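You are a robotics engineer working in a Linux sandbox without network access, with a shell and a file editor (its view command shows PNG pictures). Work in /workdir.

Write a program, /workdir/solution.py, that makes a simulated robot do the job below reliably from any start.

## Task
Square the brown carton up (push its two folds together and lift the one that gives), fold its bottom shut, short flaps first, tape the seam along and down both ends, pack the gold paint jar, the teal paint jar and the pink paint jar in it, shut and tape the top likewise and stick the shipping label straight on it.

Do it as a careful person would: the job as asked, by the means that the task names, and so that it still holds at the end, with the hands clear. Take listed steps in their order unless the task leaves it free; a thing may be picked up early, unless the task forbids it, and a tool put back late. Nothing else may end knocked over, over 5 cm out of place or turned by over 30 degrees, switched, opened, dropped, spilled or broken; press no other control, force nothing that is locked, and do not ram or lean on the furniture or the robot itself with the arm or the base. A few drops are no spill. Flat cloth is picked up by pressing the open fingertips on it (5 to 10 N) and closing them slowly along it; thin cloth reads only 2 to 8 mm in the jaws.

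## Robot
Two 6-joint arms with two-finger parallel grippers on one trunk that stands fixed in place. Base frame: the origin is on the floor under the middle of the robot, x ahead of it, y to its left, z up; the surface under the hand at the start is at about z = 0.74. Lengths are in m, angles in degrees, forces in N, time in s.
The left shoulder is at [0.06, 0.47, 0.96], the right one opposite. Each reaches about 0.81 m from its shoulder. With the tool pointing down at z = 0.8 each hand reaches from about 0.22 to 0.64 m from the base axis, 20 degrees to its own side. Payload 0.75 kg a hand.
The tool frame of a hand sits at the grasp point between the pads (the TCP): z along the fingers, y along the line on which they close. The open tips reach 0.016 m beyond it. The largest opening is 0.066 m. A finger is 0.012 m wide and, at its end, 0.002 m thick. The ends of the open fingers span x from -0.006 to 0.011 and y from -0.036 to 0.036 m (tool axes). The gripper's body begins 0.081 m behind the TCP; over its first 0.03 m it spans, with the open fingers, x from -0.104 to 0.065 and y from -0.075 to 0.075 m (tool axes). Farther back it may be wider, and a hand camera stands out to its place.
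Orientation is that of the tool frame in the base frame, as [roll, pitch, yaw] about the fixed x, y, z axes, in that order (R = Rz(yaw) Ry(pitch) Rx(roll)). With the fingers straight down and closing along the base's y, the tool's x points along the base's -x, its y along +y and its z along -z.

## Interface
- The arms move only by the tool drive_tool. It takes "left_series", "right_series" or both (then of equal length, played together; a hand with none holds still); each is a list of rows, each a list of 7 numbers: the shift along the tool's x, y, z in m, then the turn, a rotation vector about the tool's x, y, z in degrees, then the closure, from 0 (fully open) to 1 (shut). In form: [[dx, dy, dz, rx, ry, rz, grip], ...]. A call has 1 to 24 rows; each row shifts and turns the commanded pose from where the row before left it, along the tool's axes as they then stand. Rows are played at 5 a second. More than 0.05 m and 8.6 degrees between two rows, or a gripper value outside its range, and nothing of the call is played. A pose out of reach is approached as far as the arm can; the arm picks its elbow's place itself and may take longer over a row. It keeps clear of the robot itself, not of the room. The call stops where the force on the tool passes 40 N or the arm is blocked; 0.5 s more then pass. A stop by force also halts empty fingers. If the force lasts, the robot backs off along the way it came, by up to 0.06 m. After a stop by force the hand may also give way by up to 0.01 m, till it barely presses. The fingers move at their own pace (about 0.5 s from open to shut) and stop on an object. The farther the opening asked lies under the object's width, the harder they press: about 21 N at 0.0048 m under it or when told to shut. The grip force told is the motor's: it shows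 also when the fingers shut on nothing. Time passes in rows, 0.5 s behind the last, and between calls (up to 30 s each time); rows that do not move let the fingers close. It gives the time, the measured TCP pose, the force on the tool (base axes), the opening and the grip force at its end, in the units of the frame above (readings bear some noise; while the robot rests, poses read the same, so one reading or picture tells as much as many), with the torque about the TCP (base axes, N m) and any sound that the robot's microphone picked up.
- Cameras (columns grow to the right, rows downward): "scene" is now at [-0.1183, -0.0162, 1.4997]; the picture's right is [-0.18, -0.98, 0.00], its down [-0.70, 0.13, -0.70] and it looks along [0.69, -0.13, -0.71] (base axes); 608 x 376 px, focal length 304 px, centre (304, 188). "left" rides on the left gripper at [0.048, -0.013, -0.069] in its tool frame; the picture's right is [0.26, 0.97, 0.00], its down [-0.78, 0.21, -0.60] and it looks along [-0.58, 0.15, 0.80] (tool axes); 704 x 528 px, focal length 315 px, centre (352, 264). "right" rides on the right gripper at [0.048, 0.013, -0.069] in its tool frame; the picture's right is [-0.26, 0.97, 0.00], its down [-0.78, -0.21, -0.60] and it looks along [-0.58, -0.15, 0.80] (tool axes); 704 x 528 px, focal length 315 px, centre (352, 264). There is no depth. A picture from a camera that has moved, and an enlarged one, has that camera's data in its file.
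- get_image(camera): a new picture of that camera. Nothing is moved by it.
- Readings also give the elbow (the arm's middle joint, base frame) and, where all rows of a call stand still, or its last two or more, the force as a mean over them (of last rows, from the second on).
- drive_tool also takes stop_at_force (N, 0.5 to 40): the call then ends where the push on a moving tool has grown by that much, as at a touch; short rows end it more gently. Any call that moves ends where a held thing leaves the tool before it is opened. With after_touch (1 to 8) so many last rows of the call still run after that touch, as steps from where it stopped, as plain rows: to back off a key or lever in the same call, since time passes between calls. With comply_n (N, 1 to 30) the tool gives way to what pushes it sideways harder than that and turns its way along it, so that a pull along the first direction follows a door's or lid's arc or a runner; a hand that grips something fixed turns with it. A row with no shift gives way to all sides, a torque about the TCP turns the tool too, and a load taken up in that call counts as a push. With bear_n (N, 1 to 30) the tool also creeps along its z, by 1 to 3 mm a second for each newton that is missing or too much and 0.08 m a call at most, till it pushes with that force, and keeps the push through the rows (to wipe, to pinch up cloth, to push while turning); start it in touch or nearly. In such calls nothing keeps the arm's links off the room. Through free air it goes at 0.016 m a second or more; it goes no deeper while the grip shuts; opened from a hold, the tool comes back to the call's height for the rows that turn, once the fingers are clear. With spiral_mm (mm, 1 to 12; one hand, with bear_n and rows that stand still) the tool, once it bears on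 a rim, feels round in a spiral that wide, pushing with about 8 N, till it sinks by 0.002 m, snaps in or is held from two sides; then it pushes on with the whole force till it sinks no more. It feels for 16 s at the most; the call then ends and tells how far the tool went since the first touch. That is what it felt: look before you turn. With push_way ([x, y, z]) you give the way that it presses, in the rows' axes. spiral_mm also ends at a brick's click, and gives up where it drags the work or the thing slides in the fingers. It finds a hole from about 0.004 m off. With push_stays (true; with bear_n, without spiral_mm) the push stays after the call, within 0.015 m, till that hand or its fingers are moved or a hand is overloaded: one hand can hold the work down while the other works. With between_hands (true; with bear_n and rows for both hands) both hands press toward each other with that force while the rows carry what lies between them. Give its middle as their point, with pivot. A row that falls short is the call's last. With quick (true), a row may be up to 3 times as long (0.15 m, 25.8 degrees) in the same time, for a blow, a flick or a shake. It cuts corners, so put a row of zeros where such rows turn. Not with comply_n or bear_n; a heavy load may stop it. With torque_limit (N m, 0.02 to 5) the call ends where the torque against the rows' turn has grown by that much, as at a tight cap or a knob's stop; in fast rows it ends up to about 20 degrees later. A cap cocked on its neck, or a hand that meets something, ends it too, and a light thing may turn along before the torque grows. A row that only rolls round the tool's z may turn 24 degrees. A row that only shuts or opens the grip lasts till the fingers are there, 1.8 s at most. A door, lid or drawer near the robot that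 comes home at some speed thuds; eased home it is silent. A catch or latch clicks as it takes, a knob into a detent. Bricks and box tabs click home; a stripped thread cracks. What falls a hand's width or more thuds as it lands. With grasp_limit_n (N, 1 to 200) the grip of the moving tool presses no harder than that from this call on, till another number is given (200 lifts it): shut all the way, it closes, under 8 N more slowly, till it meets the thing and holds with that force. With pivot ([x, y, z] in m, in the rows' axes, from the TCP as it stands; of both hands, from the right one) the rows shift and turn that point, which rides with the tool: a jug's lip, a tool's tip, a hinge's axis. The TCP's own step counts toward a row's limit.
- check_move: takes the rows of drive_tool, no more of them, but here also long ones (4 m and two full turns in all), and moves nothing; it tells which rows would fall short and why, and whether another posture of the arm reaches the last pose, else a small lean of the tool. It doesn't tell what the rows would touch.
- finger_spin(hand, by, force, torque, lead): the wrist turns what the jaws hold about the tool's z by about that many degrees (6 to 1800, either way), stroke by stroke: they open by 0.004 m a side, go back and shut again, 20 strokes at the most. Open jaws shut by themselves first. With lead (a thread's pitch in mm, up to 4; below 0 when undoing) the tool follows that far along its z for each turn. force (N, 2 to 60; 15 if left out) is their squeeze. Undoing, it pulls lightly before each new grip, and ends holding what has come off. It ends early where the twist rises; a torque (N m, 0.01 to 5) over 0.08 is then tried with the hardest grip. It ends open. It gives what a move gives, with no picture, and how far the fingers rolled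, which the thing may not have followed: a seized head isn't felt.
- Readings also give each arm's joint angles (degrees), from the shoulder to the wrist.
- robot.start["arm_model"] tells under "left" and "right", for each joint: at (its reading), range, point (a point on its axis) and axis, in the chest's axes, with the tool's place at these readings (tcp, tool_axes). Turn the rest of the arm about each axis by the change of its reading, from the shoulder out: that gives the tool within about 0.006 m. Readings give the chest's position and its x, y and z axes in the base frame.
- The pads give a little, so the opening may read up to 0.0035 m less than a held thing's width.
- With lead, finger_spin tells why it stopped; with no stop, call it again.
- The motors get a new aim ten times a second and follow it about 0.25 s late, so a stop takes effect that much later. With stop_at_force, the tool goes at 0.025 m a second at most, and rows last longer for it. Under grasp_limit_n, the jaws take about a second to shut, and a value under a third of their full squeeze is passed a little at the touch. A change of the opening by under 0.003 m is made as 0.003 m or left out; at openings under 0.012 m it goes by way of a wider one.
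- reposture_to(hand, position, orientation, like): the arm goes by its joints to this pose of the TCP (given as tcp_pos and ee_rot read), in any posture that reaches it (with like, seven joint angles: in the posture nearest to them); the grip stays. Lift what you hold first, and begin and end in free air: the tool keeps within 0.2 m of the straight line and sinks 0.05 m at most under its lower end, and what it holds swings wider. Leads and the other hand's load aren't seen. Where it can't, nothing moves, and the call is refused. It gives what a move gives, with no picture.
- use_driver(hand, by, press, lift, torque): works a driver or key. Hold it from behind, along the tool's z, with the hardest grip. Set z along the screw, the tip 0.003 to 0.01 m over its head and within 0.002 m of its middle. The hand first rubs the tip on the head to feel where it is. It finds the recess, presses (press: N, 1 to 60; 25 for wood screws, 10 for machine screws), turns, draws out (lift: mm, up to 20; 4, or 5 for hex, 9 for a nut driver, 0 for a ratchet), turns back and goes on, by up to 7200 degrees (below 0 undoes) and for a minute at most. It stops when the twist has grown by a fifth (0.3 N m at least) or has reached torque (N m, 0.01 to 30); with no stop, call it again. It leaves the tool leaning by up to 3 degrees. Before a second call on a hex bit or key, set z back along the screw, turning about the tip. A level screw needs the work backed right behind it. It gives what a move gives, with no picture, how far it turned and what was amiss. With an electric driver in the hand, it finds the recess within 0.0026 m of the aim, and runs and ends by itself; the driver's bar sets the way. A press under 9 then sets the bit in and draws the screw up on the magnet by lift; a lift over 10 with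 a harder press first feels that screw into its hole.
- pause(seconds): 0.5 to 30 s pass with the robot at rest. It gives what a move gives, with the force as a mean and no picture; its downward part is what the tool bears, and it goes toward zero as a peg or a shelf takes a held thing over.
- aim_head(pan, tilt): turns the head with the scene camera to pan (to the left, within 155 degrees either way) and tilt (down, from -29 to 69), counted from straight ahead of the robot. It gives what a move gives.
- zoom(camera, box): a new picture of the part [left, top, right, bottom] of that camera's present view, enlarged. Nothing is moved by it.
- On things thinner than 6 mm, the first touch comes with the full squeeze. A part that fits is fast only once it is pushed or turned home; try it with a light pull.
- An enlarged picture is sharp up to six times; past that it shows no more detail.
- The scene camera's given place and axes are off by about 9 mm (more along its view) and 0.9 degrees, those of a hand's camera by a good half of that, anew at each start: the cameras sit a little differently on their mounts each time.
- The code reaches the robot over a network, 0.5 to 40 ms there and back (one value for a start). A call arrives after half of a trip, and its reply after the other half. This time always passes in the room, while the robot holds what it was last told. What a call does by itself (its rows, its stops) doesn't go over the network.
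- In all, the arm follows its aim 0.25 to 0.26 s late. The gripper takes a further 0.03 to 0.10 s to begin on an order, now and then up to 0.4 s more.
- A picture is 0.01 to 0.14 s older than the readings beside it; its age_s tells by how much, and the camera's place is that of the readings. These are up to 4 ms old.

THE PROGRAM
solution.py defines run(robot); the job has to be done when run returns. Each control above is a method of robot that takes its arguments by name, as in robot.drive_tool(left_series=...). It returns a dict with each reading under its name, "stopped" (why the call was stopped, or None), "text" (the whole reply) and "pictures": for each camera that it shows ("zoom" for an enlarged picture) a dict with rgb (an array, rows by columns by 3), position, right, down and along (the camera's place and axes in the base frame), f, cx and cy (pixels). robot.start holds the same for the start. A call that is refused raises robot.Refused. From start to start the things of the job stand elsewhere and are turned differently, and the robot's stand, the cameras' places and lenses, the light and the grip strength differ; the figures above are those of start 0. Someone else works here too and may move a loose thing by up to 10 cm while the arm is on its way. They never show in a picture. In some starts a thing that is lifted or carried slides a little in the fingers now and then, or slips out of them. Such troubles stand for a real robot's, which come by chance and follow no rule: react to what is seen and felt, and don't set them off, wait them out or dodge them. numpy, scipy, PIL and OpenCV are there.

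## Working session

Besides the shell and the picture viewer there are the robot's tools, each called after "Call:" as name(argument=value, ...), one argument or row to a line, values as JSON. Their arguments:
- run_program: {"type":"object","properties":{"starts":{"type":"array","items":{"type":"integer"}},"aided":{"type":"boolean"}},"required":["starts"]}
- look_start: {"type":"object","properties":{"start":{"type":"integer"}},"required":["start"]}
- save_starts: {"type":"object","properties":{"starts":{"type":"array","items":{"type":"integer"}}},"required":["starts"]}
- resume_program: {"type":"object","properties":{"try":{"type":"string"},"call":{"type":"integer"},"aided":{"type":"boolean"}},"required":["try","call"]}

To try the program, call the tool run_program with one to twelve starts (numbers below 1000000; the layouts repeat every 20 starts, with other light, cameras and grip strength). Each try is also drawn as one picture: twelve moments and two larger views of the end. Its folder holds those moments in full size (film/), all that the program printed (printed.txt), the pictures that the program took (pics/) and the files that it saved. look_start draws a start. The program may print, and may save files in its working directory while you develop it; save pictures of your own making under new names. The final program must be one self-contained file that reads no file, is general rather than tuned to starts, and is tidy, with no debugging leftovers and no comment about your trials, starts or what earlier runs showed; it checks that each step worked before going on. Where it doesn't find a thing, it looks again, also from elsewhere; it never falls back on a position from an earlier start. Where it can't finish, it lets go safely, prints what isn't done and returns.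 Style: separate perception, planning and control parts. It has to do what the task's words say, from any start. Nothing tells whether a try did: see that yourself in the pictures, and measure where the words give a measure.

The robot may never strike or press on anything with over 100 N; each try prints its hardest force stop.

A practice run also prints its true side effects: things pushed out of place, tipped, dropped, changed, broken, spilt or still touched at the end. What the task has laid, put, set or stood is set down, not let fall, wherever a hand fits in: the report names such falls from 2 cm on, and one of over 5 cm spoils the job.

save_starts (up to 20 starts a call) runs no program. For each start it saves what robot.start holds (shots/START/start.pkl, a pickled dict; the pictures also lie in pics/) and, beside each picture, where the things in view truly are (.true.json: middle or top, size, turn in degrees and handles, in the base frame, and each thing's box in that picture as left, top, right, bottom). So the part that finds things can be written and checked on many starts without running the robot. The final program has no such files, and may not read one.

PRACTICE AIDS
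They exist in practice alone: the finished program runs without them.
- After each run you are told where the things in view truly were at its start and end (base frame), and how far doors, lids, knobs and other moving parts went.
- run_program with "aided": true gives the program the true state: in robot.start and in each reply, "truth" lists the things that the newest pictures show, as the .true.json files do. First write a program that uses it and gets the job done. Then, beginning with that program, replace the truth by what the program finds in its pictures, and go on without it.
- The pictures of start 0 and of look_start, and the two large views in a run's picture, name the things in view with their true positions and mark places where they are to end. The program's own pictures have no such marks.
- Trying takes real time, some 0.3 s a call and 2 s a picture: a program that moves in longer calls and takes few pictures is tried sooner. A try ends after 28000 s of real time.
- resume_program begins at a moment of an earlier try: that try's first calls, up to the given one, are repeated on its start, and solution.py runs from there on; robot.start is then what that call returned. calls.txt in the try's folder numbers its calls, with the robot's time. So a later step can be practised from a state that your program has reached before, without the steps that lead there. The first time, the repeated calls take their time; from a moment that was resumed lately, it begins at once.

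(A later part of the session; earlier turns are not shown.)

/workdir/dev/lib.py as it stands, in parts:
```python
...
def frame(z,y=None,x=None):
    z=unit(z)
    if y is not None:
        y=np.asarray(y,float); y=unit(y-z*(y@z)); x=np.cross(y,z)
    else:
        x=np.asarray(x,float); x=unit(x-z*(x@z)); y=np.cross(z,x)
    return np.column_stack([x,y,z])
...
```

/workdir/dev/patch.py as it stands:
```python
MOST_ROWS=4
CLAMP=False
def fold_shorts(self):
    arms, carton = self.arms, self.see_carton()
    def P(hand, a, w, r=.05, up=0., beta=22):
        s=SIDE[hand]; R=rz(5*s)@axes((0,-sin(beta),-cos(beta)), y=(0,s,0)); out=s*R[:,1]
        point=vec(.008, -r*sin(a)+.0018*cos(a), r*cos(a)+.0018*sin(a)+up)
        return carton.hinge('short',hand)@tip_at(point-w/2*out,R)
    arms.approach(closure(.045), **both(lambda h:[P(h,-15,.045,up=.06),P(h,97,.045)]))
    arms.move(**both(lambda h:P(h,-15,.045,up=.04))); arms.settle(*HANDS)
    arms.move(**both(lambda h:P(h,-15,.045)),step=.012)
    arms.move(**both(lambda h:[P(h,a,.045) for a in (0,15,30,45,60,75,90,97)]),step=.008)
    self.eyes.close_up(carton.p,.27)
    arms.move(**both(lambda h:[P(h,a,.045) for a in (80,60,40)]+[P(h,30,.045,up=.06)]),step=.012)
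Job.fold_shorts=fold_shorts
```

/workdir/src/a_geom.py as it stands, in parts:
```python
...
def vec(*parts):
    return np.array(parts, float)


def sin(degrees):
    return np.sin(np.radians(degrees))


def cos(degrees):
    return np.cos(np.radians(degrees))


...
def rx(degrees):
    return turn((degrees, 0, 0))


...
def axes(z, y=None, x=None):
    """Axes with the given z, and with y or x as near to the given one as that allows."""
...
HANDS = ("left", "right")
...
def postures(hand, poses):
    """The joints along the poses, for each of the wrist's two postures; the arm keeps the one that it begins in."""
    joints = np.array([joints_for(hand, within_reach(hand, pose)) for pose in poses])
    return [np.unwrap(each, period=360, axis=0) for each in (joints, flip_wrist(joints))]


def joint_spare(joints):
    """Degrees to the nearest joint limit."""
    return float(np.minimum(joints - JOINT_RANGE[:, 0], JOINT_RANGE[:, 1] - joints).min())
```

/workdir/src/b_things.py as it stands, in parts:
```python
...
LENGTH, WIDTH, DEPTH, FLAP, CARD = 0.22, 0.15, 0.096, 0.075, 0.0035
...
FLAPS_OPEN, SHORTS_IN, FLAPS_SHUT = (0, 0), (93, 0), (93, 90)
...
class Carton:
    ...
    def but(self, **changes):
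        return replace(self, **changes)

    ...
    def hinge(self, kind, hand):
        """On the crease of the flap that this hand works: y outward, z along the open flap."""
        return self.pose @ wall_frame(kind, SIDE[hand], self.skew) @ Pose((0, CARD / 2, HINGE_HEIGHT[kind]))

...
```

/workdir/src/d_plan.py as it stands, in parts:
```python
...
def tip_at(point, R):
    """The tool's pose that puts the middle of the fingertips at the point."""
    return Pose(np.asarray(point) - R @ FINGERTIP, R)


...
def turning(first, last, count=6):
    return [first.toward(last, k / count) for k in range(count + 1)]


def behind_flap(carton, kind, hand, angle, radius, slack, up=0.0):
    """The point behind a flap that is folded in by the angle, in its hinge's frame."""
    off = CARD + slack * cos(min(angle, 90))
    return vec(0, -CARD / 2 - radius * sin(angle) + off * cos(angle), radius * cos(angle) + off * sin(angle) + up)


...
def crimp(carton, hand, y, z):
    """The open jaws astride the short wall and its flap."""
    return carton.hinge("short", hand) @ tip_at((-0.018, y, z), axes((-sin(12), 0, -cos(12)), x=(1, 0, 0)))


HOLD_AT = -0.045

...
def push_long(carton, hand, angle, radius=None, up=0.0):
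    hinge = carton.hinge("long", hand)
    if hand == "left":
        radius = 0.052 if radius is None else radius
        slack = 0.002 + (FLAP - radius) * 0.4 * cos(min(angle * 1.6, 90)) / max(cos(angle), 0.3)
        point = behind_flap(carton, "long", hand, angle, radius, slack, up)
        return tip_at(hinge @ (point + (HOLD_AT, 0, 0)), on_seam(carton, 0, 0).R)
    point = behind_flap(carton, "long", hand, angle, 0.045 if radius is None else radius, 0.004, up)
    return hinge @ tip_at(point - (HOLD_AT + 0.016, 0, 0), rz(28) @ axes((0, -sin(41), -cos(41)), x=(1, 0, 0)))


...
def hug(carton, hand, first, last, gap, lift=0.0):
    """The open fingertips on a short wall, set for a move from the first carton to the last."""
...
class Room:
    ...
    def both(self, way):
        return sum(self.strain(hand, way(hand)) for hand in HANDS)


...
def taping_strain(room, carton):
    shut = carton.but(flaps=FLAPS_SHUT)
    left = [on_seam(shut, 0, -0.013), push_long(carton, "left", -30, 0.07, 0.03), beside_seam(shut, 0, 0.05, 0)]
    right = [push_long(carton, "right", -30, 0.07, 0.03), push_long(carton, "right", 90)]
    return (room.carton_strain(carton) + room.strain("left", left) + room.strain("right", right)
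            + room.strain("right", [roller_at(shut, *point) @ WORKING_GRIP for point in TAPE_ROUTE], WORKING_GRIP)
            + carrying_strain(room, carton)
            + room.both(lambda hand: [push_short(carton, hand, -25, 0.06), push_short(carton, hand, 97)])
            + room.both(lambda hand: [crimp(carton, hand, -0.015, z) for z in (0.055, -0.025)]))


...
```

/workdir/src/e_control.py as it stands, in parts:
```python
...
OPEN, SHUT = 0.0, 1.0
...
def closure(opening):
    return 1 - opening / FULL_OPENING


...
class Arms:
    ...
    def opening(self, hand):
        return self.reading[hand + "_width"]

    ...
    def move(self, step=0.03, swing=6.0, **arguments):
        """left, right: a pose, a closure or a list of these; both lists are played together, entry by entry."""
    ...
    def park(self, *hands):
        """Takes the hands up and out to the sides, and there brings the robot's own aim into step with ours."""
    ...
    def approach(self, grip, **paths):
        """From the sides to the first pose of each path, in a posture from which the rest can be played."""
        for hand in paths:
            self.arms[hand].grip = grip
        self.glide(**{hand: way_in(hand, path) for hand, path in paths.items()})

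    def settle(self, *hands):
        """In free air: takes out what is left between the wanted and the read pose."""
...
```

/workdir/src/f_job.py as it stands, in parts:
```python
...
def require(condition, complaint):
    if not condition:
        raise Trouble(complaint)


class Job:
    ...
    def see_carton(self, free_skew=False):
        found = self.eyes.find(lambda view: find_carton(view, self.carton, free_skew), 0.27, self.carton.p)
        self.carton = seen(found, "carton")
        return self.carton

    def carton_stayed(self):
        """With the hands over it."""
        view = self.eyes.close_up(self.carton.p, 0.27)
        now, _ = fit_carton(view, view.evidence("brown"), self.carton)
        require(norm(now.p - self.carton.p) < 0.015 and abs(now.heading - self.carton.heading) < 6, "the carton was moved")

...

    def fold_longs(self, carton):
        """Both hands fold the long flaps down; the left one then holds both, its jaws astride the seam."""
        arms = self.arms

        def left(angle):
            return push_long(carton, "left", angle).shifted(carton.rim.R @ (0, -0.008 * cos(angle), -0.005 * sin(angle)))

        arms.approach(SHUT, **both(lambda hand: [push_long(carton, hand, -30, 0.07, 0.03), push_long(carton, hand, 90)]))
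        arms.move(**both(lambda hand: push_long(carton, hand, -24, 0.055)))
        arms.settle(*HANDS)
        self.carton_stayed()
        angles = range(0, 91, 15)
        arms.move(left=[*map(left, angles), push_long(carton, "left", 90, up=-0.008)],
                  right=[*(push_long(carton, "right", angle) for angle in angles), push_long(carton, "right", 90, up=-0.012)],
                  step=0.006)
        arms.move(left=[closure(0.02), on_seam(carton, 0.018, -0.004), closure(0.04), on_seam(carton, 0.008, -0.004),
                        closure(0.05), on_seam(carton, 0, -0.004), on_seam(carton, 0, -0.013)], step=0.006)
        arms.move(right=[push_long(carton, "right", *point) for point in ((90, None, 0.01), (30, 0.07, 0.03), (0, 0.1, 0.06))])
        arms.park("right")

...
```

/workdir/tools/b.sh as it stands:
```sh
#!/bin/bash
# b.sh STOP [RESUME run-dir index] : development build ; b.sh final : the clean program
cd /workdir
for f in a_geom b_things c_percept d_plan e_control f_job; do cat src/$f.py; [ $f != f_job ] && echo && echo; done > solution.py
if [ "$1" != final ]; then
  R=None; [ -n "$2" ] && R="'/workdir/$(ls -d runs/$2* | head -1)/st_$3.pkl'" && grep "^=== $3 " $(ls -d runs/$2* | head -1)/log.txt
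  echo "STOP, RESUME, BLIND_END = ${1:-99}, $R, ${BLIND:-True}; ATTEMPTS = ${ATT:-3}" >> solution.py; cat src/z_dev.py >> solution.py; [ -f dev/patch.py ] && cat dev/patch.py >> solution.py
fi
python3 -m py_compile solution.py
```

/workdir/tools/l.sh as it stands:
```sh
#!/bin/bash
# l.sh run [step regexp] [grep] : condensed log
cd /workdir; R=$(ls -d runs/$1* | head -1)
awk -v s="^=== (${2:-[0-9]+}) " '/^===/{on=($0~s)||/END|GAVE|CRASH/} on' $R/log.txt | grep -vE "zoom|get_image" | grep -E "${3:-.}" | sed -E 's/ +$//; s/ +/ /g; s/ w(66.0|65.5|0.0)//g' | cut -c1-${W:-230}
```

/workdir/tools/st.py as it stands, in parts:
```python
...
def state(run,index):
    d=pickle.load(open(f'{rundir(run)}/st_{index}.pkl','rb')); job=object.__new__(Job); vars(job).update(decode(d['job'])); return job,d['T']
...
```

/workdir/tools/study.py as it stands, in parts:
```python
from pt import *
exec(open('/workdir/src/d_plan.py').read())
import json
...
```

```bash
cd /workdir && : > dev/patch.py && python3 - <<'E'
import re
p='src/d_plan.py'; s=open(p).read()
old=s[s.index("def behind_flap("):s.index("HOLD_AT = -0.045")]
new='''PUSHING_GAP = 0.045


def astride(carton, hand, y, z, lean=0.0):
    """The open jaws astride a short wall and its flap; the hand's cameras stay above the long flaps."""
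    return carton.hinge("short", hand) @ tip_at((-0.018, y, z), rx(-lean) @ axes((-sin(12), 0, -cos(12)), x=(1, 0, 0)))


def push_short(carton, hand, angle, up=0.0, lean=23.0):
    """The outer finger's pad on a short flap that is folded in by the angle. The pad keeps the walls from giving way."""
    pad = rx(angle) @ (0, CARD / 2, 0.05)
    return astride(carton, hand, pad[1] - PUSHING_GAP / 2 * cos(lean), pad[2] + PUSHING_GAP / 2 * sin(lean) + up, lean)


def behind_flap(angle, radius, slack, up=0.0):
    """The point behind a flap that is folded in by the angle, in its hinge's frame."""
    off = CARD + slack * cos(min(angle, 90))
    return vec(0, -CARD / 2 - radius * sin(angle) + off * cos(angle), radius * cos(angle) + off * sin(angle) + up)


'''
s=s.replace(old,new)
s=s.replace('behind_flap(carton, "long", hand, angle,','behind_flap(angle,')
s=s.replace('''[push_short(carton, hand, -25, 0.06), push_short(carton, hand, 97)]''','''[push_short(carton, hand, -15, 0.04), push_short(carton, hand, 115)]''')
s=s.replace('''[crimp(carton, hand, -0.015, z) for z in (0.055, -0.025)]''','''[astride(carton, hand, -0.015, z) for z in (0.055, -0.025)]''')
open(p,'w').write(s)
p='src/f_job.py'; s=open(p).read()
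old=s[s.index("    def fold_shorts(self):"):s.index("    def fold_longs(self")]
new='''    def fold_shorts(self):
        """Pushes both short flaps in, then breaks their creases by pinching each against its wall."""
        arms, carton = self.arms, self.see_carton()

        def pushing(*points):
            return both(lambda hand: [push_short(carton, hand, *point) for point in points])

        def pinching(*points):
            return both(lambda hand: [astride(carton, hand, *point) if isinstance(point, tuple) else point for point in points])

        arms.approach(closure(PUSHING_GAP), **pushing((-15, 0.06), (115,)))
        arms.move(**pushing((-15, 0.04)))
        arms.settle(*HANDS)
        self.carton_stayed()
        arms.move(**pushing(*((angle,) for angle in (-15, 0, 15, 30, 45, 60, 75, 90, 103, 116, 90, 60)), (45, 0.03)), step=0.008)
        self.carton = carton.but(flaps=(60, 0))
        arms.move(**pinching((-0.02, 0.065), OPEN, (-0.01, 0.055)), step=0.015)
        arms.move(**pinching((-0.012, 0.01), (-0.016, -0.025), closure(0.04), (-0.008, -0.025), closure(0.025), (-0.004, -0.025),
                             SHUT, SHUT), step=0.008)
        pinched = all(0.004 < arms.opening(hand) < 0.011 for hand in HANDS)
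        arms.move(**pinching(closure(0.03), (-0.01, -0.025), OPEN, (-0.016, -0.025), (-0.016, 0.09)), step=0.008)
        arms.park()
        self.carton = carton.but(flaps=SHORTS_IN)
        require(pinched, "a short flap was not pinched")

'''
s=s.replace(old,new)
open(p,'w').write(s)
E
echo "MOST_ROWS=8" > dev/patch.py; ATT=1 BLIND=False tools/b.sh 8 089 8
```

```text
=== 8 fold the bottom's short flaps (after call 145, t=260.4, real 126)
```

Call:
resume_program(
  try="runs/089_start10",
  call=145,
  aided=true,
)

```text
start 10: the program ran to its end; ended at 314 s after 31 calls; force stops 0; side effects: none; picture: runs/092_start10/film.png
truly, at the start (base frame, m): brown carton middle [0.402, 0.021, 0.742], turned -88.0 degrees; gold paint jar middle [0.402, 0.213, 0.772], turned -104.0 degrees; brown carton inside top [0.36, 0.02, 0.818], turned -88.0 degrees; teal paint jar middle [0.441, 0.288, 0.772], turned -21.0 degrees; pink paint jar middle [0.544, 0.166, 0.772], turned 41.0 degrees; shipping label middle [0.601, 0.278, 0.815], turned -87.0 degrees; brown carton back bottom flap middle [0.32, -0.131, 0.751], turned to 0.0 degrees (shut 90.0, open 0.0); brown carton back wall middle [0.406, -0.129, 0.751], turned to 178.0 degrees (shut 90.0, open 0.0); brown carton front bottom flap middle [0.316, 0.019, 0.742], turned to 0.0 degrees (shut 90.0, open 0.0); brown carton left bottom flap middle [0.319, 0.054, 0.748], turned to 0.0 degrees (shut 90.0, open 0.0); brown carton left wall middle [0.401, 0.056, 0.748], turned to 2.0 degrees (shut 90.0, open 0.0); brown carton back top flap middle [0.492, -0.127, 0.751], turned to 0.0 degrees (shut 90.0, open 0.0); brown carton front top flap middle [0.488, 0.023, 0.742], turned to 0.0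 degrees (shut 90.0, open 0.0); brown carton left top flap middle [0.484, 0.058, 0.748], turned to 0.0 degrees (shut 90.0, open 0.0); purple t-shirt middle [0.449, 0.453, 0.761], its own corners (two of the hem, then the upper outer ends) [[0.406, 0.445, 0.745], [0.392, 0.472, 0.742], [0.435, 0.408, 0.741], [0.392, 0.527, 0.741]], the middle of its top edge [0.488, 0.442, 0.746], 27% lying open; label feeder middle [0.627, 0.279, 0.777], turned -87.0 degrees
truly, at the end (base frame, m): brown carton middle [0.332, -0.154, 0.864], turned -36.0 degrees; gold paint jar middle [0.351, 0.62, 0.772], turned -41.0 degrees; brown carton inside top [0.378, -0.092, 0.906], turned -36.0 degrees; teal paint jar middle [0.351, 0.721, 0.772], turned 44.0 degrees; pink paint jar middle [0.453, 0.638, 0.772], turned 98.0 degrees; shipping label middle [0.601, 0.278, 0.815], turned -87.0 degrees
truly, parts that move: brown carton back bottom flap turns from 90 (shut) to 0 (open) degrees: 0 at the start, -1.8 to 0 on the way, -1.4 at the end; brown carton back wall turns from 90 (shut) to 0 (open) degrees: 178 at the start, 86.4 to 178 on the way, 92.7 at the end; brown carton front bottom flap turns from 90 (shut) to 0 (open) degrees: 0 at the start, -1.5 to 0.3 on the way, -1.4 at the end; brown carton left bottom flap turns from 90 (shut) to 0 (open) degrees: 0 at the start, -0.7 to 172 on the way, 104.5 at the end; brown carton left wall turns from 90 (shut) to 0 (open) degrees: 2 at the start, 2 to 93.6 on the way, 87.3 at the end; brown carton back top flap turns from 90 (shut) to 0 (open) degrees: 0 at the start, 0 to 2 on the way, 0.4 at the end; brown carton front top flap turns from 90 (shut) to 0 (open) degrees: 0 at the start, -1.1 to 0.9 on the way, 0.5 at the end; brown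 carton left top flap turns from 90 (shut) to 0 (open) degrees: 0 at the start, 0 to 0 on the way, 0 at the end
```

```bash
cd /workdir && tools/l.sh 092
```

```text
=== 8 fold the bottom's short flaps (after call 145, t=261.4, real 0)
>> saw carton [380 -90] h52.8 roll0 sk4.5
#148 fold_shorts:1622 |l p[288 710 1220] e[0 -2 -1] F[-1 -2 -5] w45.0 |r p[335 -654 1229] e[-1 1 0] F[1 0 -1] w44.7
#149 fold_shorts:1622 |l p[309 721 1236] e[0 -1 -1] F[0 1 -1] w45.0 |r p[330 -636 1224] e[-1 0 0] F[-1 0 -4] w44.7
#150 fold_shorts:1622 |l p[328 730 1255] e[-1 -1 0] F[0 1 1] w45.0 |r p[327 -618 1222] e[0 1 1] F[4 -2 3] w44.7
#151 fold_shorts:1622 |l p[462 606 1224] e[-2 0 1] F[-8 -3 -6] w45.0 |r p[410 -560 1201] e[0 -1 0] F[-8 3 -9] w44.7
#152 fold_shorts:1622 |l p[525 338 1162] e[-1 -3 1] F[-10 3 -6] w45.0 |r p[493 -425 1155] e[-2 0 0] F[-12 0 -8] w44.7 || C[380 -89 864] hrt[53 0 0] sk2
#153 fold_shorts:1622 |l p[406 64 1086] e[1 -2 1] F[-8 9 -5] w45.0 |r p[506 -242 1085] e[-2 0 -1] F[-15 -6 -6] w44.7 || C[381 -89 864] hrt[52 0 0] sk2
#154 fold_shorts:1622 |l p[280 -34 1039] e[0 0 1] F[1 -1 4] w45.0 |r p[477 -145 1047] e[-3 0 8] F[7 3 4] w44.7 || C[380 -89 864] hrt[52 0 0] sk2
#155 fold_shorts:1623 |l p[279 -34 1019] e[-1 0 1] F[2 -2 5] w45.0 |r p[477 -144 1021] e[-2 1 3] F[16 10 5] w44.7
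#156 fold_shorts:1624 |r p[479 -144 1017] e[0 1 -1] F[-11 -5 -2] w44.7 || C[381 -89 864] hrt[52 0 0] sk2
#159 fold_shorts:1626 |l p[290 -47 981] e[-3 0 1] F[-8 14 -2] w45.5 |r p[470 -137 979] e[5 -5 -1] F[18 7 2] w45.2 || C[381 -90 864] hrt[53 0 0] sk2 lbf=6 rbf=4
#160 fold_shorts:1626 |l p[319 -76 958] e[-5 -2 7] F[-9 13 4] w45.5 |r p[444 -112 962] e[9 -7 11] F[9 0 8] w45.2 || C[378 -91 864] hrt[59 0 0] sk-4 lbf=61 rbf=52
#161 fold_shorts:1626 |l p[324 -78 925] e[-1 -3 8] F[-1 2 -1] w44.7 |r p[434 -104 919] e[1 0 2] F[-4 -1 -3] w44.2 || C[379 -89 864] hrt[60 0 0] sk-2 lbf=103 rbf=112
#162 fold_shorts:1626 |l p[320 -69 971] e[0 1 1] F[2 0 -6] w45.0 |r p[440 -111 969] e[1 -2 -2] F[-2 -1 -6] w44.7 || C[381 -89 864] hrt[60 0 0] sk-3 lbf=54 rbf=59
#163 fold_shorts:1626 |l p[316 -67 1000] e[0 0 2] F[0 0 -6] w45.0 |r p[444 -114 996] e[1 -1 -1] F[-2 0 -6] w44.7
#164 fold_shorts:1628 |l p[287 -41 977] e[0 0 -1] F[10 -19 3] |r p[473 -138 975] e[1 1 -3] F[0 1 4] w65.8
#165 fold_shorts:1629 |l p[289 -44 924] e[-1 -1 5] F[1 -1 7] |r p[471 -136 920] e[2 0 1] F[3 1 7] || C[381 -89 864] hrt[60 0 0] sk-2 lbf=96 rbf=100
#166 fold_shorts:1629 |l p[277 -38 899] e[-5 -1 1] F[7 -16 2] w7.3 |r p[481 -146 900] e[5 -3 1] F[-9 -8 0] w6.3 || C[380 -91 864] hrt[57 0 0] sk7 lbf=172 rbf=172
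#167 fold_shorts:1629 |l p[277 -38 899] e[-5 -1 1] F[7 -16 -1] w7.0 |r p[481 -146 900] e[5 -3 1] F[-9 -8 1] w6.3
#168 fold_shorts:1632 |l p[293 -44 928] e[2 1 -1] F[0 -1 -6] |r p[469 -135 929] e[2 -1 0] F[-2 -3 -6] || C[381 -94 864] hrt[54 0 0] sk3 lbf=104 rbf=105
#169 fold_shorts:1632 |l p[294 -44 990] e[2 1 0] F[-10 18 -6] |r p[469 -135 990] e[1 -1 0] F[-1 -2 -6]
#170 fold_shorts:1632 |l p[291 -41 1021] e[0 4 8] F[-2 5 -5] |r p[469 -135 1011] e[1 0 -2] F[0 0 -6]
#171 fold_shorts:1633 |l p[403 134 1093] e[-1 -1 -2] F[13 -11 6] |r p[515 -285 1096] e[-2 0 1] F[15 6 7]
#172 fold_shorts:1633 |l p[461 405 1158] e[1 1 -1] F[13 -1 7] |r p[486 -512 1162] e[1 1 2] F[11 -1 7]
#173 fold_shorts:1633 |l p[353 607 1195] e[0 2 -1] F[8 4 8] |r p[353 -663 1205] e[-1 1 1] F[8 -4 8] ||
#174 fold_shorts:1633 |l p[291 648 1203] e[0 2 -1] F[6 4 6] |r p[295 -692 1216] e[2 2 0] F[6 -5 8]
=== 9 END (after call 176, t=313.6, real 73)
```

```bash
cd /workdir; : > dev/patch.py; ATT=1 tools/b.sh 11 092 9
```

```text
=== 9 END (after call 176, t=313.6, real 73)
```

Call:
resume_program(
  try="runs/092_start10",
  call=176,
  aided=true,
)

```text
start 10: the program ran to its end; ended at 557 s after 114 calls; force stops 0; side effects: none; picture: runs/093_start10/film.png
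truly, at the start (base frame, m): brown carton middle [0.402, 0.021, 0.742], turned -88.0 degrees; gold paint jar middle [0.402, 0.213, 0.772], turned -104.0 degrees; brown carton inside top [0.36, 0.02, 0.818], turned -88.0 degrees; teal paint jar middle [0.441, 0.288, 0.772], turned -21.0 degrees; pink paint jar middle [0.544, 0.166, 0.772], turned 41.0 degrees; shipping label middle [0.601, 0.278, 0.815], turned -87.0 degrees; brown carton back bottom flap middle [0.32, -0.131, 0.751], turned to 0.0 degrees (shut 90.0, open 0.0); brown carton back wall middle [0.406, -0.129, 0.751], turned to 178.0 degrees (shut 90.0, open 0.0); brown carton front bottom flap middle [0.316, 0.019, 0.742], turned to 0.0 degrees (shut 90.0, open 0.0); brown carton left bottom flap middle [0.319, 0.054, 0.748], turned to 0.0 degrees (shut 90.0, open 0.0); brown carton left wall middle [0.401, 0.056, 0.748], turned to 2.0 degrees (shut 90.0, open 0.0); brown carton back top flap middle [0.492, -0.127, 0.751], turned to 0.0 degrees (shut 90.0, open 0.0); brown carton front top flap middle [0.488, 0.023, 0.742], turned to 0.0 degrees (shut 90.0, open 0.0); brown carton left top flap middle [0.484, 0.058, 0.748], turned to 0.0 degrees (shut 90.0, open 0.0); purple t-shirt middle [0.449, 0.453, 0.761], its own corners (two of the hem, then the upper outer ends) [[0.406, 0.445, 0.745], [0.392, 0.472, 0.742], [0.435, 0.408, 0.741], [0.392, 0.527, 0.741]], the middle of its top edge [0.488, 0.442, 0.746], 27% lying open; label feeder middle [0.627, 0.279, 0.777], turned -87.0 degrees
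truly, at the end (base frame, m): brown carton middle [0.267, 0.049, 0.859], turned -77.0 degrees; gold paint jar middle [0.351, 0.62, 0.772], turned -41.0 degrees; brown carton inside top [0.341, 0.066, 0.904], turned -77.0 degrees; teal paint jar middle [0.351, 0.721, 0.772], turned 44.0 degrees; shipping label middle [0.601, 0.278, 0.815], turned -87.0 degrees
truly, parts that move: brown carton back bottom flap turns from 90 (shut) to 0 (open) degrees: 0 at the start, -1.8 to 90.5 on the way, 90.2 at the end; brown carton back wall turns from 90 (shut) to 0 (open) degrees: 178 at the start, 86.4 to 178 on the way, 92.6 at the end; brown carton front bottom flap turns from 90 (shut) to 0 (open) degrees: 0 at the start, -1.5 to 90.5 on the way, 90.3 at the end; brown carton left bottom flap turns from 90 (shut) to 0 (open) degrees: 0 at the start, -0.7 to 172 on the way, 94 at the end; brown carton left wall turns from 90 (shut) to 0 (open) degrees: 2 at the start, 2 to 93.6 on the way, 87.4 at the end; brown carton back top flap turns from 90 (shut) to 0 (open) degrees: 0 at the start, -3.7 to 3.2 on the way, 0.4 at the end; brown carton front top flap turns from 90 (shut) to 0 (open) degrees: 0 at the start, -1.1 to 3.3 on the way, 0.4 at the end; brown carton left top flap turns from 90 (shut) to 0 (open) degrees: 0 at the start, 0 to 1.6 on the way, 1.6 at the end
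```

```bash
cd /workdir && tools/l.sh 093
```

```text
=== 9 shut and tape the bottom (after call 176, t=313.6, real 0)
>> saw carton [380 -94] h53.5 roll0 sk4.5
#179 fold_longs:1644 |l p[554 401 1167] e[0 1 0] F[-10 2 -6] |r p[460 -377 1170] e[1 1 0] F[0 -1 3] || C[380 -94 864] hrt[54 0 0] sk3 rbf=105
#180 fold_longs:1644 |l p[412 28 1013] e[-1 0 0] F[1 -1 4] |r p[282 -177 1011] e[-1 -1 1] F[2 1 5] || C[381 -94 864] hrt[54 0 0] sk3 lbf=104 rbf=105
#181 fold_longs:1645 |l p[408 22 970] e[-1 0 -1] F[1 -1 4] |r p[290 -167 971] e[0 -1 0] F[2 0 5]
#184 fold_longs:1649 |l p[364 -44 929] e[6 3 7] F[3 0 7] |r p[336 -105 929] e[2 2 8] F[3 -1 12] || C[390 -86 864] hrt[52 0 0] sk2 bbf=90 btf=3 fbf=89 lbf=95 rbf=96
#185 fold_longs:1649 |l p[365 -44 929] e[6 3 8] F[3 2 10] |r p[337 -105 928] e[2 2 13] F[0 -4 16] || C[390 -86 864] hrt[52 0 0] sk2 bbf=90 btf=3 fbf=90 lbf=95 rbf=96
#186 fold_longs:1652 |l p[351 -58 931] e[11 3 18] F[2 6 19] w49.3 || C[390 -86 864] hrt[52 0 0] sk2 bbf=87 btf=3 fbf=90 lbf=95 rbf=96
#187 fold_longs:1654 |r p[302 -151 1083] e[-1 -1 0] F[-1 1 -7] || C[384 -93 865] hrt[52 0 0] sk3 bbf=88 fbf=90 ftf=3 lbf=95 rbf=96
#188 fold_longs:1655 |r p[393 -682 1314] e[-2 1 2] F[1 0 -6] || C[384 -93 865] hrt[52 0 1] sk3 bbf=88 fbf=90 ftf=3 lbf=95 rbf=96
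>> saw gun [633 -448] 4
#192 take_gun:1660 |r p[448 -459 1066] e[1 -4 2] F[1 -2 5]
#193 take_gun:1660 |r p[438 -428 871] e[3 1 3] F[2 -2 3]
#194 take_gun:1661 |r p[435 -427 819] e[1 2 0] F[0 2 2]
#195 take_gun:1663 |r p[437 -429 763] e[3 0 0] F[-7 -1 6] w21.7
#196 take_gun:1664 |r p[433 -428 871] e[-2 0 -5] F[0 2 -12] w21.7
#197 take_gun:1665 |r p[436 -428 1076] e[1 0 -4] F[13 3 1] w21.7 || C[383 -93 865] hrt[52 0 1] sk3 bbf=88 fbf=90 ftf=3 lbf=95 rbf=96
#198 take_gun:1665 |r p[436 -429 1076] e[1 0 -4] F[13 3 1] w21.7
#199 lay_tape:1690 |r p[579 -234 1128] e[2 -4 -9] F[-18 -5 -13] w21.7 roller[237 68 16] lean-1 side8
#200 lay_tape:1691 |r p[579 -229 1141] e[1 1 5] F[-5 -1 -12] w21.7 roller[175 5 31] lean-8 side-0
#201 lay_tape:1691 |r p[577 -229 1131] e[0 1 -6] F[18 4 2] w21.7 roller[171 0 23] lean-9 side-1
#202 lay_tape:1692 |r p[598 -247 1052] e[-2 0 -6] F[-6 0 -3] w21.7 roller[152 -5 -37] lean-24 side-2
#203 lay_tape:1693 |r p[579 -233 1052] e[-1 -1 -5] F[21 3 1] w21.7 roller[127 -5 -36] lean-24 side-2
#204 lay_tape:1693 |r p[574 -232 1053] e[2 -5 -4] F[22 1 0] w21.7 roller[127 -8 -37] lean-23 side-2
#205 lay_tape:1693 |r p[571 -230 1053] e[3 -7 -4] F[22 0 -1] w21.7 roller[128 -8 -40] lean-21 side-2
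#206 lay_tape:1693 |r p[566 -227 1054] e[3 -7 -3] F[22 1 1] w22.2 roller[126 -7 -42] lean-20 side-2
#206 !! heard: rip
#207 lay_tape:1695 |r p[565 -226 1087] e[2 -6 -3] F[-14 -7 -12] w22.2 roller[128 -7 -10] lean-19 side-2
#208 lay_tape:1696 |r p[473 -154 1149] e[-3 1 -5] F[13 8 2] w21.7 roller[107 -3 32] lean9 side-1
#209 lay_tape:1697 |r p[422 -121 1128] e[-3 -3 13] F[8 6 9] w21.7 || C[384 -93 864] hrt[52 0 0] sk3 bbf=90 fbf=90 lbf=95 rbf=96 roller[46 -2 14] lean10 side2
#209 !! heard: rip, rip, rip
#210 lay_tape:1698 |l p[434 -20 947] e[1 0 0] F[-14 11 -2] || C[384 -92 864] hrt[51 0 0] sk3 bbf=90 fbf=90 lbf=95 rbf=96 roller[43 -3 14] lean9 side2
#211 lay_tape:1700 |r p[361 -77 1128] e[-4 -5 13] F[3 1 2] w21.7 roller[-33 -5 14] lean9 side2
#211 !! heard: rip, rip
#212 lay_tape:1701 |l p[414 -48 937] e[-1 -5 25] F[3 1 21] || C[380 -96 864] hrt[51 0 0] sk3 bbf=90 fbf=90 lbf=95 rbf=96 roller[-34 -1 14] lean9 side2
#213 lay_tape:1702 |r p[312 -38 1127] e[0 -4 12] F[-2 -10 2] w21.7 || C[379 -98 864] hrt[51 0 0] sk3 bbf=90 btf=-4 fbf=90 lbf=95 rbf=96 roller[-95 -1 14] lean9 side1
#213 !! heard: rip, rip
#214 lay_tape:1703 |r p[188 53 1104] e[-5 -2 -7] F[2 -17 -10] w21.7 roller[-149 -10 20] lean40 side1
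#215 lay_tape:1703 |r p[137 92 1007] e[-4 -1 -10] F[-6 22 -6] w21.7 || C[380 -98 864] hrt[51 0 0] sk3 bbf=90 btf=-4 fbf=90 lbf=95 rbf=96 roller[-146 -10 -12] lean67 side1
#216 lay_tape:1706 |r p[150 82 1005] e[-4 -1 -9] F[-6 21 -6] w21.7 roller[-126 -7 -8] lean69 side2
#217 lay_tape:1706 |r p[153 82 1007] e[-9 0 -7] r[1 2 1] F[-4 12 -4] w22.0 || C[380 -98 864] hrt[51 0 0] sk3 bbf=90 btf=-3 fbf=90 lbf=95 rbf=96 roller[-126 -7 -8] lean68 side2
#218 lay_tape:1706 |r p[159 83 1006] e[-11 2 -7] r[2 2 1] F[-2 -1 -2] w23.0 roller[-126 -12 -14] lean67 side-1
#218 !! heard: rip
#219 lay_tape:1707 |r p[160 82 987] e[-10 0 -6] r[2 2 1] F[-4 6 0] w23.2 roller[-125 -13 -34] lean67 side-2
#219 !! heard: rip
#220 lay_tape:1708 |r p[216 34 1156] e[-4 -1 -6] F[1 18 4] w23.0 roller[-185 -7 46] lean19 side1
#220 !! heard: snap
#221 lay_tape:1708 |r p[236 20 1172] e[-5 0 -6] F[1 14 3] w22.7 roller[-189 -6 58] lean10 side1
#222 lay_tape:1709 |r p[487 -164 1223] e[-2 1 -4] F[-16 -8 -19] w22.2 || C[381 -98 864] hrt[51 0 0] sk3 bbf=90 btf=-3 fbf=90 lbf=95 rbf=96 roller[50 3 118] lean-11 side-1
#223 lay_tape:1710 |l p[422 -34 952] e[1 1 -1] F[0 -2 -5] || C[385 -91 864] hrt[51 0 0] sk3 bbf=90 fbf=90 lbf=95 rbf=96 roller[52 -8 118] lean-11 side-1
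#224 shut_and_tape:1718 |l p[420 573 1265] e[2 0 -2] F[7 4 6] || C[386 -91 864] hrt[51 0 0] sk3 bbf=90 fbf=90 lbf=95 rbf=96
#225 shut_and_tape:1718 |l p[381 600 1274] e[-1 -1 -2] F[6 4 7]
#227 return_gun:1675 |r p[435 -428 1079] e[1 0 0] F[12 1 0] w22.0
#228 return_gun:1676 |r p[431 -428 885] e[-3 0 -1] F[1 1 1] w22.0
#229 return_gun:1676 |r p[433 -430 832] e[-1 -2 -1] F[2 -2 -1] w22.0
#230 return_gun:1677 |r p[435 -428 766] e[1 0 1] F[-4 0 3] w21.7
#231 return_gun:1678 |r p[435 -427 882] e[0 1 4] F[-1 2 -7]
#232 shut_and_tape:1720 |r p[380 -725 1323] e[0 2 2] F[0 0 -6] ||
>> saw carton [384 -92] h52.0 roll0 sk4.5
=== 10 tip the carton on its side (after call 235, t=458.9, real 298)
>> saw carton [388 -94] h54.2 roll-180 sk4.5
>> plan_hug C[400 -30]h10 strain 0.01 (0s)
#238 tip_over:1594 |l p[305 791 1471] e[2 1 -2] F[3 2 1] |r p[383 -631 1503] e[0 -1 -1] F[1 0 -2]
#239 tip_over:1594 |l p[387 704 1267] e[-2 1 2] F[-8 -1 -7] |r p[429 -484 1254] e[-2 -1 -2] F[-8 4 -8]
#240 tip_over:1594 |l p[247 0 981] e[-1 1 1] F[0 -2 4] |r p[526 -196 982] e[1 1 1] F[4 0 3] || C[386 -91 864] hrt[51 -180 0] sk-3 bbf=90 fbf=90 lbf=95 rbf=96
#241 tip_over:1594 |l p[246 1 948] e[-1 0 0] F[0 -2 3] |r p[523 -196 947] e[0 2 0] F[4 0 3]
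#242 tip_over:1595 |l p[246 0 868] e[-2 0 0] F[-1 1 4] |r p[522 -196 867] e[0 1 -1] F[4 1 3]
#243 tip_over:1596 |l p[265 -13 869] e[0 -1 2] F[-2 10 4] |r p[504 -184 868] e[0 1 1] F[16 3 -4] || C[385 -91 864] hrt[51 -180 0] sk-3 bbf=90 fbf=90 lbf=95 rbf=96
#246 tip_over:1600 |l p[268 -15 870] e[-1 -1 2] F[-2 11 3] |r p[502 -182 868] e[1 0 0] F[16 4 -5] || C[386 -91 864] hrt[51 -180 0] sk-3 bbf=90 fbf=90 lbf=95 rbf=96
#247 tip_over:1600 |l p[272 -17 869] e[0 -1 1] F[-2 8 3] |r p[499 -179 867] e[1 1 0] F[15 4 -4] || C[385 -91 864] hrt[51 -180 0] sk-3 bbf=90 fbf=90 lbf=95 rbf=96
#248 tip_over:1600 |l p[275 -20 870] e[0 -1 2] F[-2 11 4] |r p[496 -178 868] e[1 -1 1] F[15 2 -4] || C[385 -91 864] hrt[52 -180 0] sk-3 bbf=90 fbf=90 lbf=95 rbf=96
#249 tip_over:1600 |l p[276 -22 869] e[-2 0 2] F[-3 12 4] |r p[495 -177 868] e[3 -2 1] F[17 2 -5] || C[383 -90 864] hrt[52 -180 0] sk-3 bbf=90 fbf=90 lbf=95 rbf=96
#250 tip_over:1600 |l p[276 -25 869] e[-6 -2 1] F[-6 13 3] |r p[495 -176 870] e[6 -4 3] F[14 0 -3] || C[383 -92 865] hrt[53 -180 1] sk-3 bbf=90 fbf=90 lbf=95 rbf=96
#251 tip_over:1603 |l p[318 31 911] e[-1 1 -2] F[1 -6 -4] |r p[474 -180 911] e[7 -9 -2] F[-8 -8 0] || C[397 -71 879] hrt[36 -179 2] sk-3 bbf=90 fbf=90 lbf=95 rbf=96
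#252 tip_over:1603 |l p[328 44 908] e[-4 -1 0] r[2 -2 2] F[1 1 -3] |r p[465 -174 908] e[6 -6 0] F[-11 -8 -1] || C[393 -65 868] hrt[34 -181 3] sk-3 bbf=90 fbf=90 lbf=95 rbf=96
#252 !! left hand out of reach, approached as far as the arm can: row 21 (row 21: joint 4, 6 at its end (1 is at the shoulder); short by 0.003 m and 2.0 degrees)
#253 tip_over:1603 |l p[327 44 908] e[-17 -14 9] r[7 -12 7] F[0 -2 -2] |r p[464 -174 907] e[13 -8 8] r[5 -10 5] F[-2 -5 0] || C[392 -65 868] hrt[34 -181 3] sk-3 bbf=90 fbf=90 lbf=95 rbf=96
#253 !! left hand out of reach, approached as far as the arm can: row 1 (row 1: the arm can't take that pose from this posture; short by 0.009 m and 4.0 degrees)
#254 tip_over:1603 |l p[327 44 908] e[-56 -47 79] r[17 -42 21] F[0 -2 -1] |r p[464 -174 907] e[37 -20 78] r[14 -40 20] F[-10 -6 0] || C[392 -64 867] hrt[34 -181 3] sk-3 bbf=90 fbf=90 lbf=95 rbf=96
#254 !! left hand out of reach, approached as far as the arm can: row 1 (row 1: joint 4, 6 at its end (1 is at the shoulder); short by 0.015 m and 8.0 degrees)
#255 tip_over:1604 |l p[326 47 905] e[-37 -67 56] r[13 -32 16] F[1 -5 1] |r p[463 -174 908] e[31 11 79] r[15 -40 20] F[-6 -3 -1] || C[391 -64 867] hrt[33 -181 2] sk-3 bbf=90 fbf=90 lbf=95 rbf=96
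#255 !! left hand out of reach, approached as far as the arm can: row 2 (row 2: joint 4, 6 at its end (1 is at the shoulder); short by 0.008 m and 3.0 degrees)
#256 tip_over:1604 |l p[327 48 905] e[-48 -90 76] r[17 -42 21] F[0 -4 3] |r p[462 -174 908] e[28 22 79] r[15 -40 20] F[-7 -2 -1] || C[390 -64 867] hrt[33 -181 2] sk-3 bbf=90 fbf=90 lbf=95 rbf=96
#256 !! left hand out of reach, approached as far as the arm can: row 1 (row 1: joint 4, 6 at its end (1 is at the shoulder); short by 0.022 m and 8.0 degrees)
#257 tip_over:1605 |l p[325 51 900] e[-30 -58 -15] r[11 -26 13] F[4 -6 -3] |r p[460 -175 906] e[25 27 19] r[14 -39 20] F[10 5 -2] || C[389 -63 865] hrt[33 -180 1] sk-3 bbf=90 fbf=90 lbf=95 rbf=96
#257 !! left hand out of reach, approached as far as the arm can: row 2 (row 2: joint 4, 6 at its end (1 is at the shoulder); short by 0.005 m and 3.0 degrees)
#258 tip_over:1605 |l p[325 51 900] e[-48 -96 -22] r[17 -42 21] F[4 -7 -4] |r p[459 -176 905] e[23 30 -18] r[14 -39 20] F[12 5 -2] || C[389 -63 865] hrt[32 -180 1] sk-3 bbf=90 fbf=90 lbf=95 rbf=96
#258 !! left hand out of reach, approached as far as the arm can: row 1 (row 1: joint 4, 6 at its end (1 is at the shoulder); short by 0.019 m and 9.0 degrees)
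#259 tip_over:1606 |l p[543 486 1238] e[109 -229 -101] r[-4 12 -31] F[2 0 -2] |r p[401 -457 1092] e[27 47 -165] r[10 -30 41] F[10 -4 1]
#259 !! right hand out of reach, approached as far as the arm can: row 17 (row 17: joint 5 at its end (1 is at the shoulder); short by 0.011 m and 1.0 degrees)
#260 tip_over:1606 |l p[516 584 1288] e[164 -196 -93] r[-4 12 -32] F[2 1 -4] |r p[376 -483 1170] e[35 37 -104] r[6 -14 28] F[0 0 -5]
>> saw carton [428 -48] h31.0 roll-90 sk4.5
=== 11 tip the carton on its bottom (after call 264, t=509.8, real 369)
>> saw carton [427 -48] h31.0 roll-90 sk4.5
>> plan_hug C[381 80]h8 strain 0.31 (1s)
#267 tip_over:1594 |l p[510 584 1276] e[0 0 1] F[0 2 4] |r p[506 -469 1240] e[0 -2 -1] F[-1 -1 2] ||
#268 tip_over:1594 |l p[328 91 905] e[-1 0 2] F[0 0 5] |r p[504 -199 902] e[0 1 0] F[4 -1 3] || C[386 -63 864] hrt[31 -180 0] sk-3 bbf=90 fbf=90 lbf=95 rbf=96
#269 tip_over:1595 |l p[328 88 824] e[-1 -3 1] F[-3 6 6] |r p[504 -198 821] e[0 1 -1] F[-10 -3 4]
#270 tip_over:1596 |l p[341 70 824] e[0 -2 1] F[-4 7 5] |r p[493 -181 822] e[1 0 0] F[11 2 -6]
#273 tip_over:1600 |l p[343 68 823] e[0 -1 1] F[-4 7 5] |r p[491 -178 822] e[1 0 0] F[12 2 -6]
#274 tip_over:1600 |l p[346 64 823] e[1 -1 0] F[-3 7 5] |r p[489 -174 822] e[0 0 -1] F[10 1 -6] || C[388 -67 864] hrt[30 -180 0] sk-3 bbf=90 fbf=90 lbf=95 rbf=96
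#275 tip_over:1600 |l p[347 61 823] e[0 0 0] F[-6 11 6] |r p[490 -174 822] e[4 -3 -1] F[12 1 -7] || C[389 -69 864] hrt[30 -180 0] sk-3 bbf=90 fbf=90 lbf=95 rbf=96
#276 tip_over:1600 |l p[349 59 823] e[0 1 0] F[-10 14 7] |r p[492 -174 822] e[8 -7 0] F[14 -3 -7] || C[392 -70 864] hrt[31 -180 0] sk-3 bbf=90 fbf=90 lbf=95 rbf=96
#277 tip_over:1600 |l p[350 56 823] e[0 2 0] F[-12 17 10] w65.8 |r p[494 -176 822] e[12 -12 -1] F[16 -5 -7] || C[394 -72 864] hrt[31 -180 0] sk-3 bbf=90 fbf=90 lbf=95 rbf=96
#278 tip_over:1600 |l p[352 55 822] e[-1 3 0] F[-14 21 10] |r p[496 -176 822] e[16 -16 -1] r[0 0 -3] F[19 -7 -7] || C[397 -74 864] hrt[31 -180 0] sk-3 bbf=90 fbf=90 lbf=95 rbf=96
#279 tip_over:1600 |l p[355 52 822] e[0 4 0] F[-18 24 12] |r p[498 -178 822] e[21 -21 -1] r[-1 0 -4] F[21 -10 -8] || C[400 -76 864] hrt[32 -180 0] sk-3 bbf=90 fbf=90 lbf=95 rbf=96
#280 tip_over:1603 |l p[360 113 858] e[1 4 -6] F[4 -3 -6] |r p[460 -138 860] e[7 -10 -3] F[-8 -11 1] || C[382 -23 871] hrt[21 -184 2] sk-3 bbf=90 fbf=90 lbf=95 rbf=96
#281 tip_over:1603 |l p[372 194 810] e[2 0 0] F[-7 3 5] |r p[406 -58 810] e[1 0 0] F[-5 -4 4] || C[343 63 862] hrt[12 -182 1] sk-3 bbf=90 lbf=94 rbf=95
#282 tip_over:1604 |l p[362 249 807] e[0 0 -3] F[7 -2 -8] |r p[409 -86 809] e[-1 1 -1] F[12 7 -7]
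#283 tip_over:1605 |l p[361 260 900] e[0 1 -4] F[-1 -1 -8] |r p[409 -98 902] e[-1 0 -1] F[-1 2 -5] || C[343 63 862] hrt[12 -182 1] sk-3 bbf=90 fbf=90 lbf=94 rbf=95
#284 tip_over:1606 |l p[363 534 1284] e[0 0 -3] F[2 0 -4] |r p[349 -516 1286] e[-1 2 -2] F[6 -4 7] ||
>> saw carton [338 61] h13.2 roll0 sk4.5
=== 12 END (after call 288, t=553.6, real 440)
```

```bash
cd /workdir && cat tools/st.py && cat > /tmp/a.py <<'E'
import sys; sys.path.insert(0,'/workdir/tools')
from st import *
job=state('093',10)
first=job.carton.but(x=.388,y=-.094,heading=54.2); last=first.but(roll=-90,x=.4,y=-.03,heading=10)
for hand in HANDS:
    path=[hug(first,hand,first,last,.04,.08)]+[hug(s,hand,first,last,0,.022) for s in turning(first,last,12)]
    for P in postures(hand,path): print(hand, joint_spare(P)); print(np.round(P).astype(int)[::1])
E
python3 /tmp/a.py; sed -n '251,252p' runs/093_start10/calls.txt | cut -c1-200
```

```text
"""load a saved job state offline: job, T = state('087', 6)"""
import glob,pickle,sys,time,os
os.makedirs('/tmp/st',exist_ok=True); _cwd=os.getcwd(); os.chdir('/tmp/st')
for f in ('a_geom','b_things','c_percept','d_plan','e_control','f_job','z_dev'): exec(compile(open(f'/workdir/src/{f}.py').read(),f,'exec'))
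os.chdir(_cwd)
def rundir(run): return sorted(glob.glob(f'/workdir/runs/{run}*'))[0]
def state(run,index):
    d=pickle.load(open(f'{rundir(run)}/st_{index}.pkl','rb')); job=object.__new__(Job); vars(job).update(decode(d['job'])); return job,d['T']
def pics(run,kind='zoom'):
    import json
    out=[]
    for f in sorted(glob.glob(f'{rundir(run)}/pics/*_{kind}.png')):
        j=json.load(open(f[:-4]+'.json')); j['rgb']=cv2.imread(f)[...,::-1].copy(); j['file']=f; out.append(j)
    return out
r2=lambda x:round(float(x),2)
251 492.4 s drive_tool
252 497.2 s drive_toolTraceback (most recent call last):
  File "/tmp/a.py", line 4, in <module>
    first=job.carton.but(x=.388,y=-.094,heading=54.2); last=first.but(roll=-90,x=.4,y=-.03,heading=10)
          ^^^^^^^^^^
AttributeError: 'tuple' object has no attribute 'carton'
```

```bash
cd /workdir && sed -i "s/job=state/job,T=state/" /tmp/a.py && python3 /tmp/a.py
```

```text
left 30.644755963477806
[[ 88  29  91 -67  72  62]
 [ 85  39  85 -70  68  65]
 [ 82  32  94 -71  58  70]
 [ 79  26 102 -73  48  73]
 [ 75  20 108 -75  37  76]
 [ 70  16 113 -77  25  78]
 [ 64  13 116 -77  13  78]
 [ 58  12 118   1   1  -1]
 [ 51  13 119  86  13 -87]
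 [ 45  16 117  86  25 -88]
 [ 40  20 115  83  36 -87]
 [ 35  25 110  80  47 -85]
 [ 31  32 105  76  57 -82]
 [ 28  39  98  73  66 -78]]
left -93.18460259605564
[[  88   29   91  113  -72 -118]
 [  85   39   85  110  -68 -115]
 [  82   32   94  109  -58 -110]
 [  79   26  102  107  -48 -107]
 [  75   20  108  105  -37 -104]
 [  70   16  113  103  -25 -102]
 [  64   13  116  103  -13 -102]
 [  58   12  118  181   -1 -181]
 [  51   13  119  266  -13 -267]
 [  45   16  117  266  -25 -268]
 [  40   20  115  263  -36 -267]
 [  35   25  110  260  -47 -265]
 [  31   32  105  256  -57 -262]
 [  28   39   98  253  -66 -258]]
right 2.301452896435876
[[  12   45   63   60   90 -163]
 [  15   44   75   62   82 -173]
 [  16   41   76   59   80 -163]
 [  17   39   77   55   80 -153]
 [  18   38   76   52   80 -142]
 [  18   38   76   50   81 -133]
 [  19   38   75   48   82 -123]
 [  20   39   74   47   84 -115]
 [  20   40   73   46   86 -106]
 [  21   41   72   47   87  -99]
 [  21   43   72   48   88  -92]
 [  21   45   72   50   89  -86]
 [  21   48   73   52   90  -81]
 [  21   50   73   55   91  -76]]
right 14.397998226674943
[[  12   45   63 -120  -90   17]
 [  15   44   75 -118  -82    7]
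 [  16   41   76 -121  -80   17]
 [  17   39   77 -125  -80   27]
 [  18   38   76 -128  -80   38]
 [  18   38   76 -130  -81   47]
 [  19   38   75 -132  -82   57]
 [  20   39   74 -133  -84   65]
 [  20   40   73 -134  -86   74]
 [  21   41   72 -133  -87   81]
 [  21   43   72 -132  -88   88]
 [  21   45   72 -130  -89   94]
 [  21   48   73 -128  -90   99]
 [  21   50   73 -125  -91  104]]
```

```bash
cd /workdir && grep -h "out of reach" runs/*/log.txt | sed -E 's/^#[0-9]+ //' | cut -c1-260 | sort | uniq -c | sort -rn | head -30
```

```text
      4    !! None ['left hand out of reach, approached as far as the arm can: row 2 (row 2: joint 5 at its end (1 is at the shoulder); short by 0.005 m and 0.0 degrees)']
      1 !!  right hand out of reach, approached as far as the arm can: row 17 (row 17: joint 5 at its end (1 is at the shoulder); short by 0.011 m and 1.0 degrees)
      1 !!  left hand out of reach, approached as far as the arm can: row 21 (row 21: joint 4, 6 at its end (1 is at the shoulder); short by 0.003 m and 2.0 degrees)
      1 !!  left hand out of reach, approached as far as the arm can: row 2 (row 2: joint 4, 6 at its end (1 is at the shoulder); short by 0.008 m and 3.0 degrees)
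      1 !!  left hand out of reach, approached as far as the arm can: row 2 (row 2: joint 4, 6 at its end (1 is at the shoulder); short by 0.005 m and 3.0 degrees)
      1 !!  left hand out of reach, approached as far as the arm can: row 1 (row 1: the arm can't take that pose from this posture; short by 0.009 m and 4.0 degrees)
      1 !!  left hand out of reach, approached as far as the arm can: row 1 (row 1: joint 4, 6 at its end (1 is at the shoulder); short by 0.022 m and 8.0 degrees)
      1 !!  left hand out of reach, approached as far as the arm can: row 1 (row 1: joint 4, 6 at its end (1 is at the shoulder); short by 0.019 m and 9.0 degrees)
      1 !!  left hand out of reach, approached as far as the arm can: row 1 (row 1: joint 4, 6 at its end (1 is at the shoulder); short by 0.015 m and 8.0 degrees)
      1    !! None ['right hand out of reach, approached as far as the arm can: row 7 (row 7: the arm is stretched; short by 0.017 m and 2.0 degrees)']
      1    !! None ['right hand out of reach, approached as far as the arm can: row 11 (row 11: joint 5 at its end (1 is at the shoulder); short by 0.008 m and 0.0 degrees)']
      1    !! None ['right hand out of reach, approached as far as the arm can: row 1 (row 1: the arm would meet the other arm; short by 0.034 m and 5.0 degrees)', 'the left wrist leant on something, up to 6 N', 'stops so far: 1, the hardest at 40 N']
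      1    !! None ['right hand out of reach, approached as far as the arm can: row 1 (row 1: the arm would meet the other arm; short by 0.006 m and 1.0 degrees)', 'stops so far: 1, the hardest at 40 N']
      1    !! None ['left hand out of reach, approached as far as the arm can: row 5 (row 5: joint 5 at its end (1 is at the shoulder); short by 0.004 m and 0.0 degrees)']
      1    !! None ['left hand out of reach, approached as far as the arm can: row 3 (row 3: the arm would meet the other arm; short by 0.008 m and 0.0 degrees)', 'right hand out of reach, approached as far as the arm can: row 3 (row 3: the arm would meet the other ar
      1    !! None ["right hand out of reach, approached as far as the arm can: row 2 (row 2: the arm can't take that pose from this posture; short by 0.006 m and 2.0 degrees)"]
      1    !! None ["right hand out of reach, approached as far as the arm can: row 1 (row 1: the arm can't take that pose from this posture; short by 0.005 m and 0.0 degrees)"]
```

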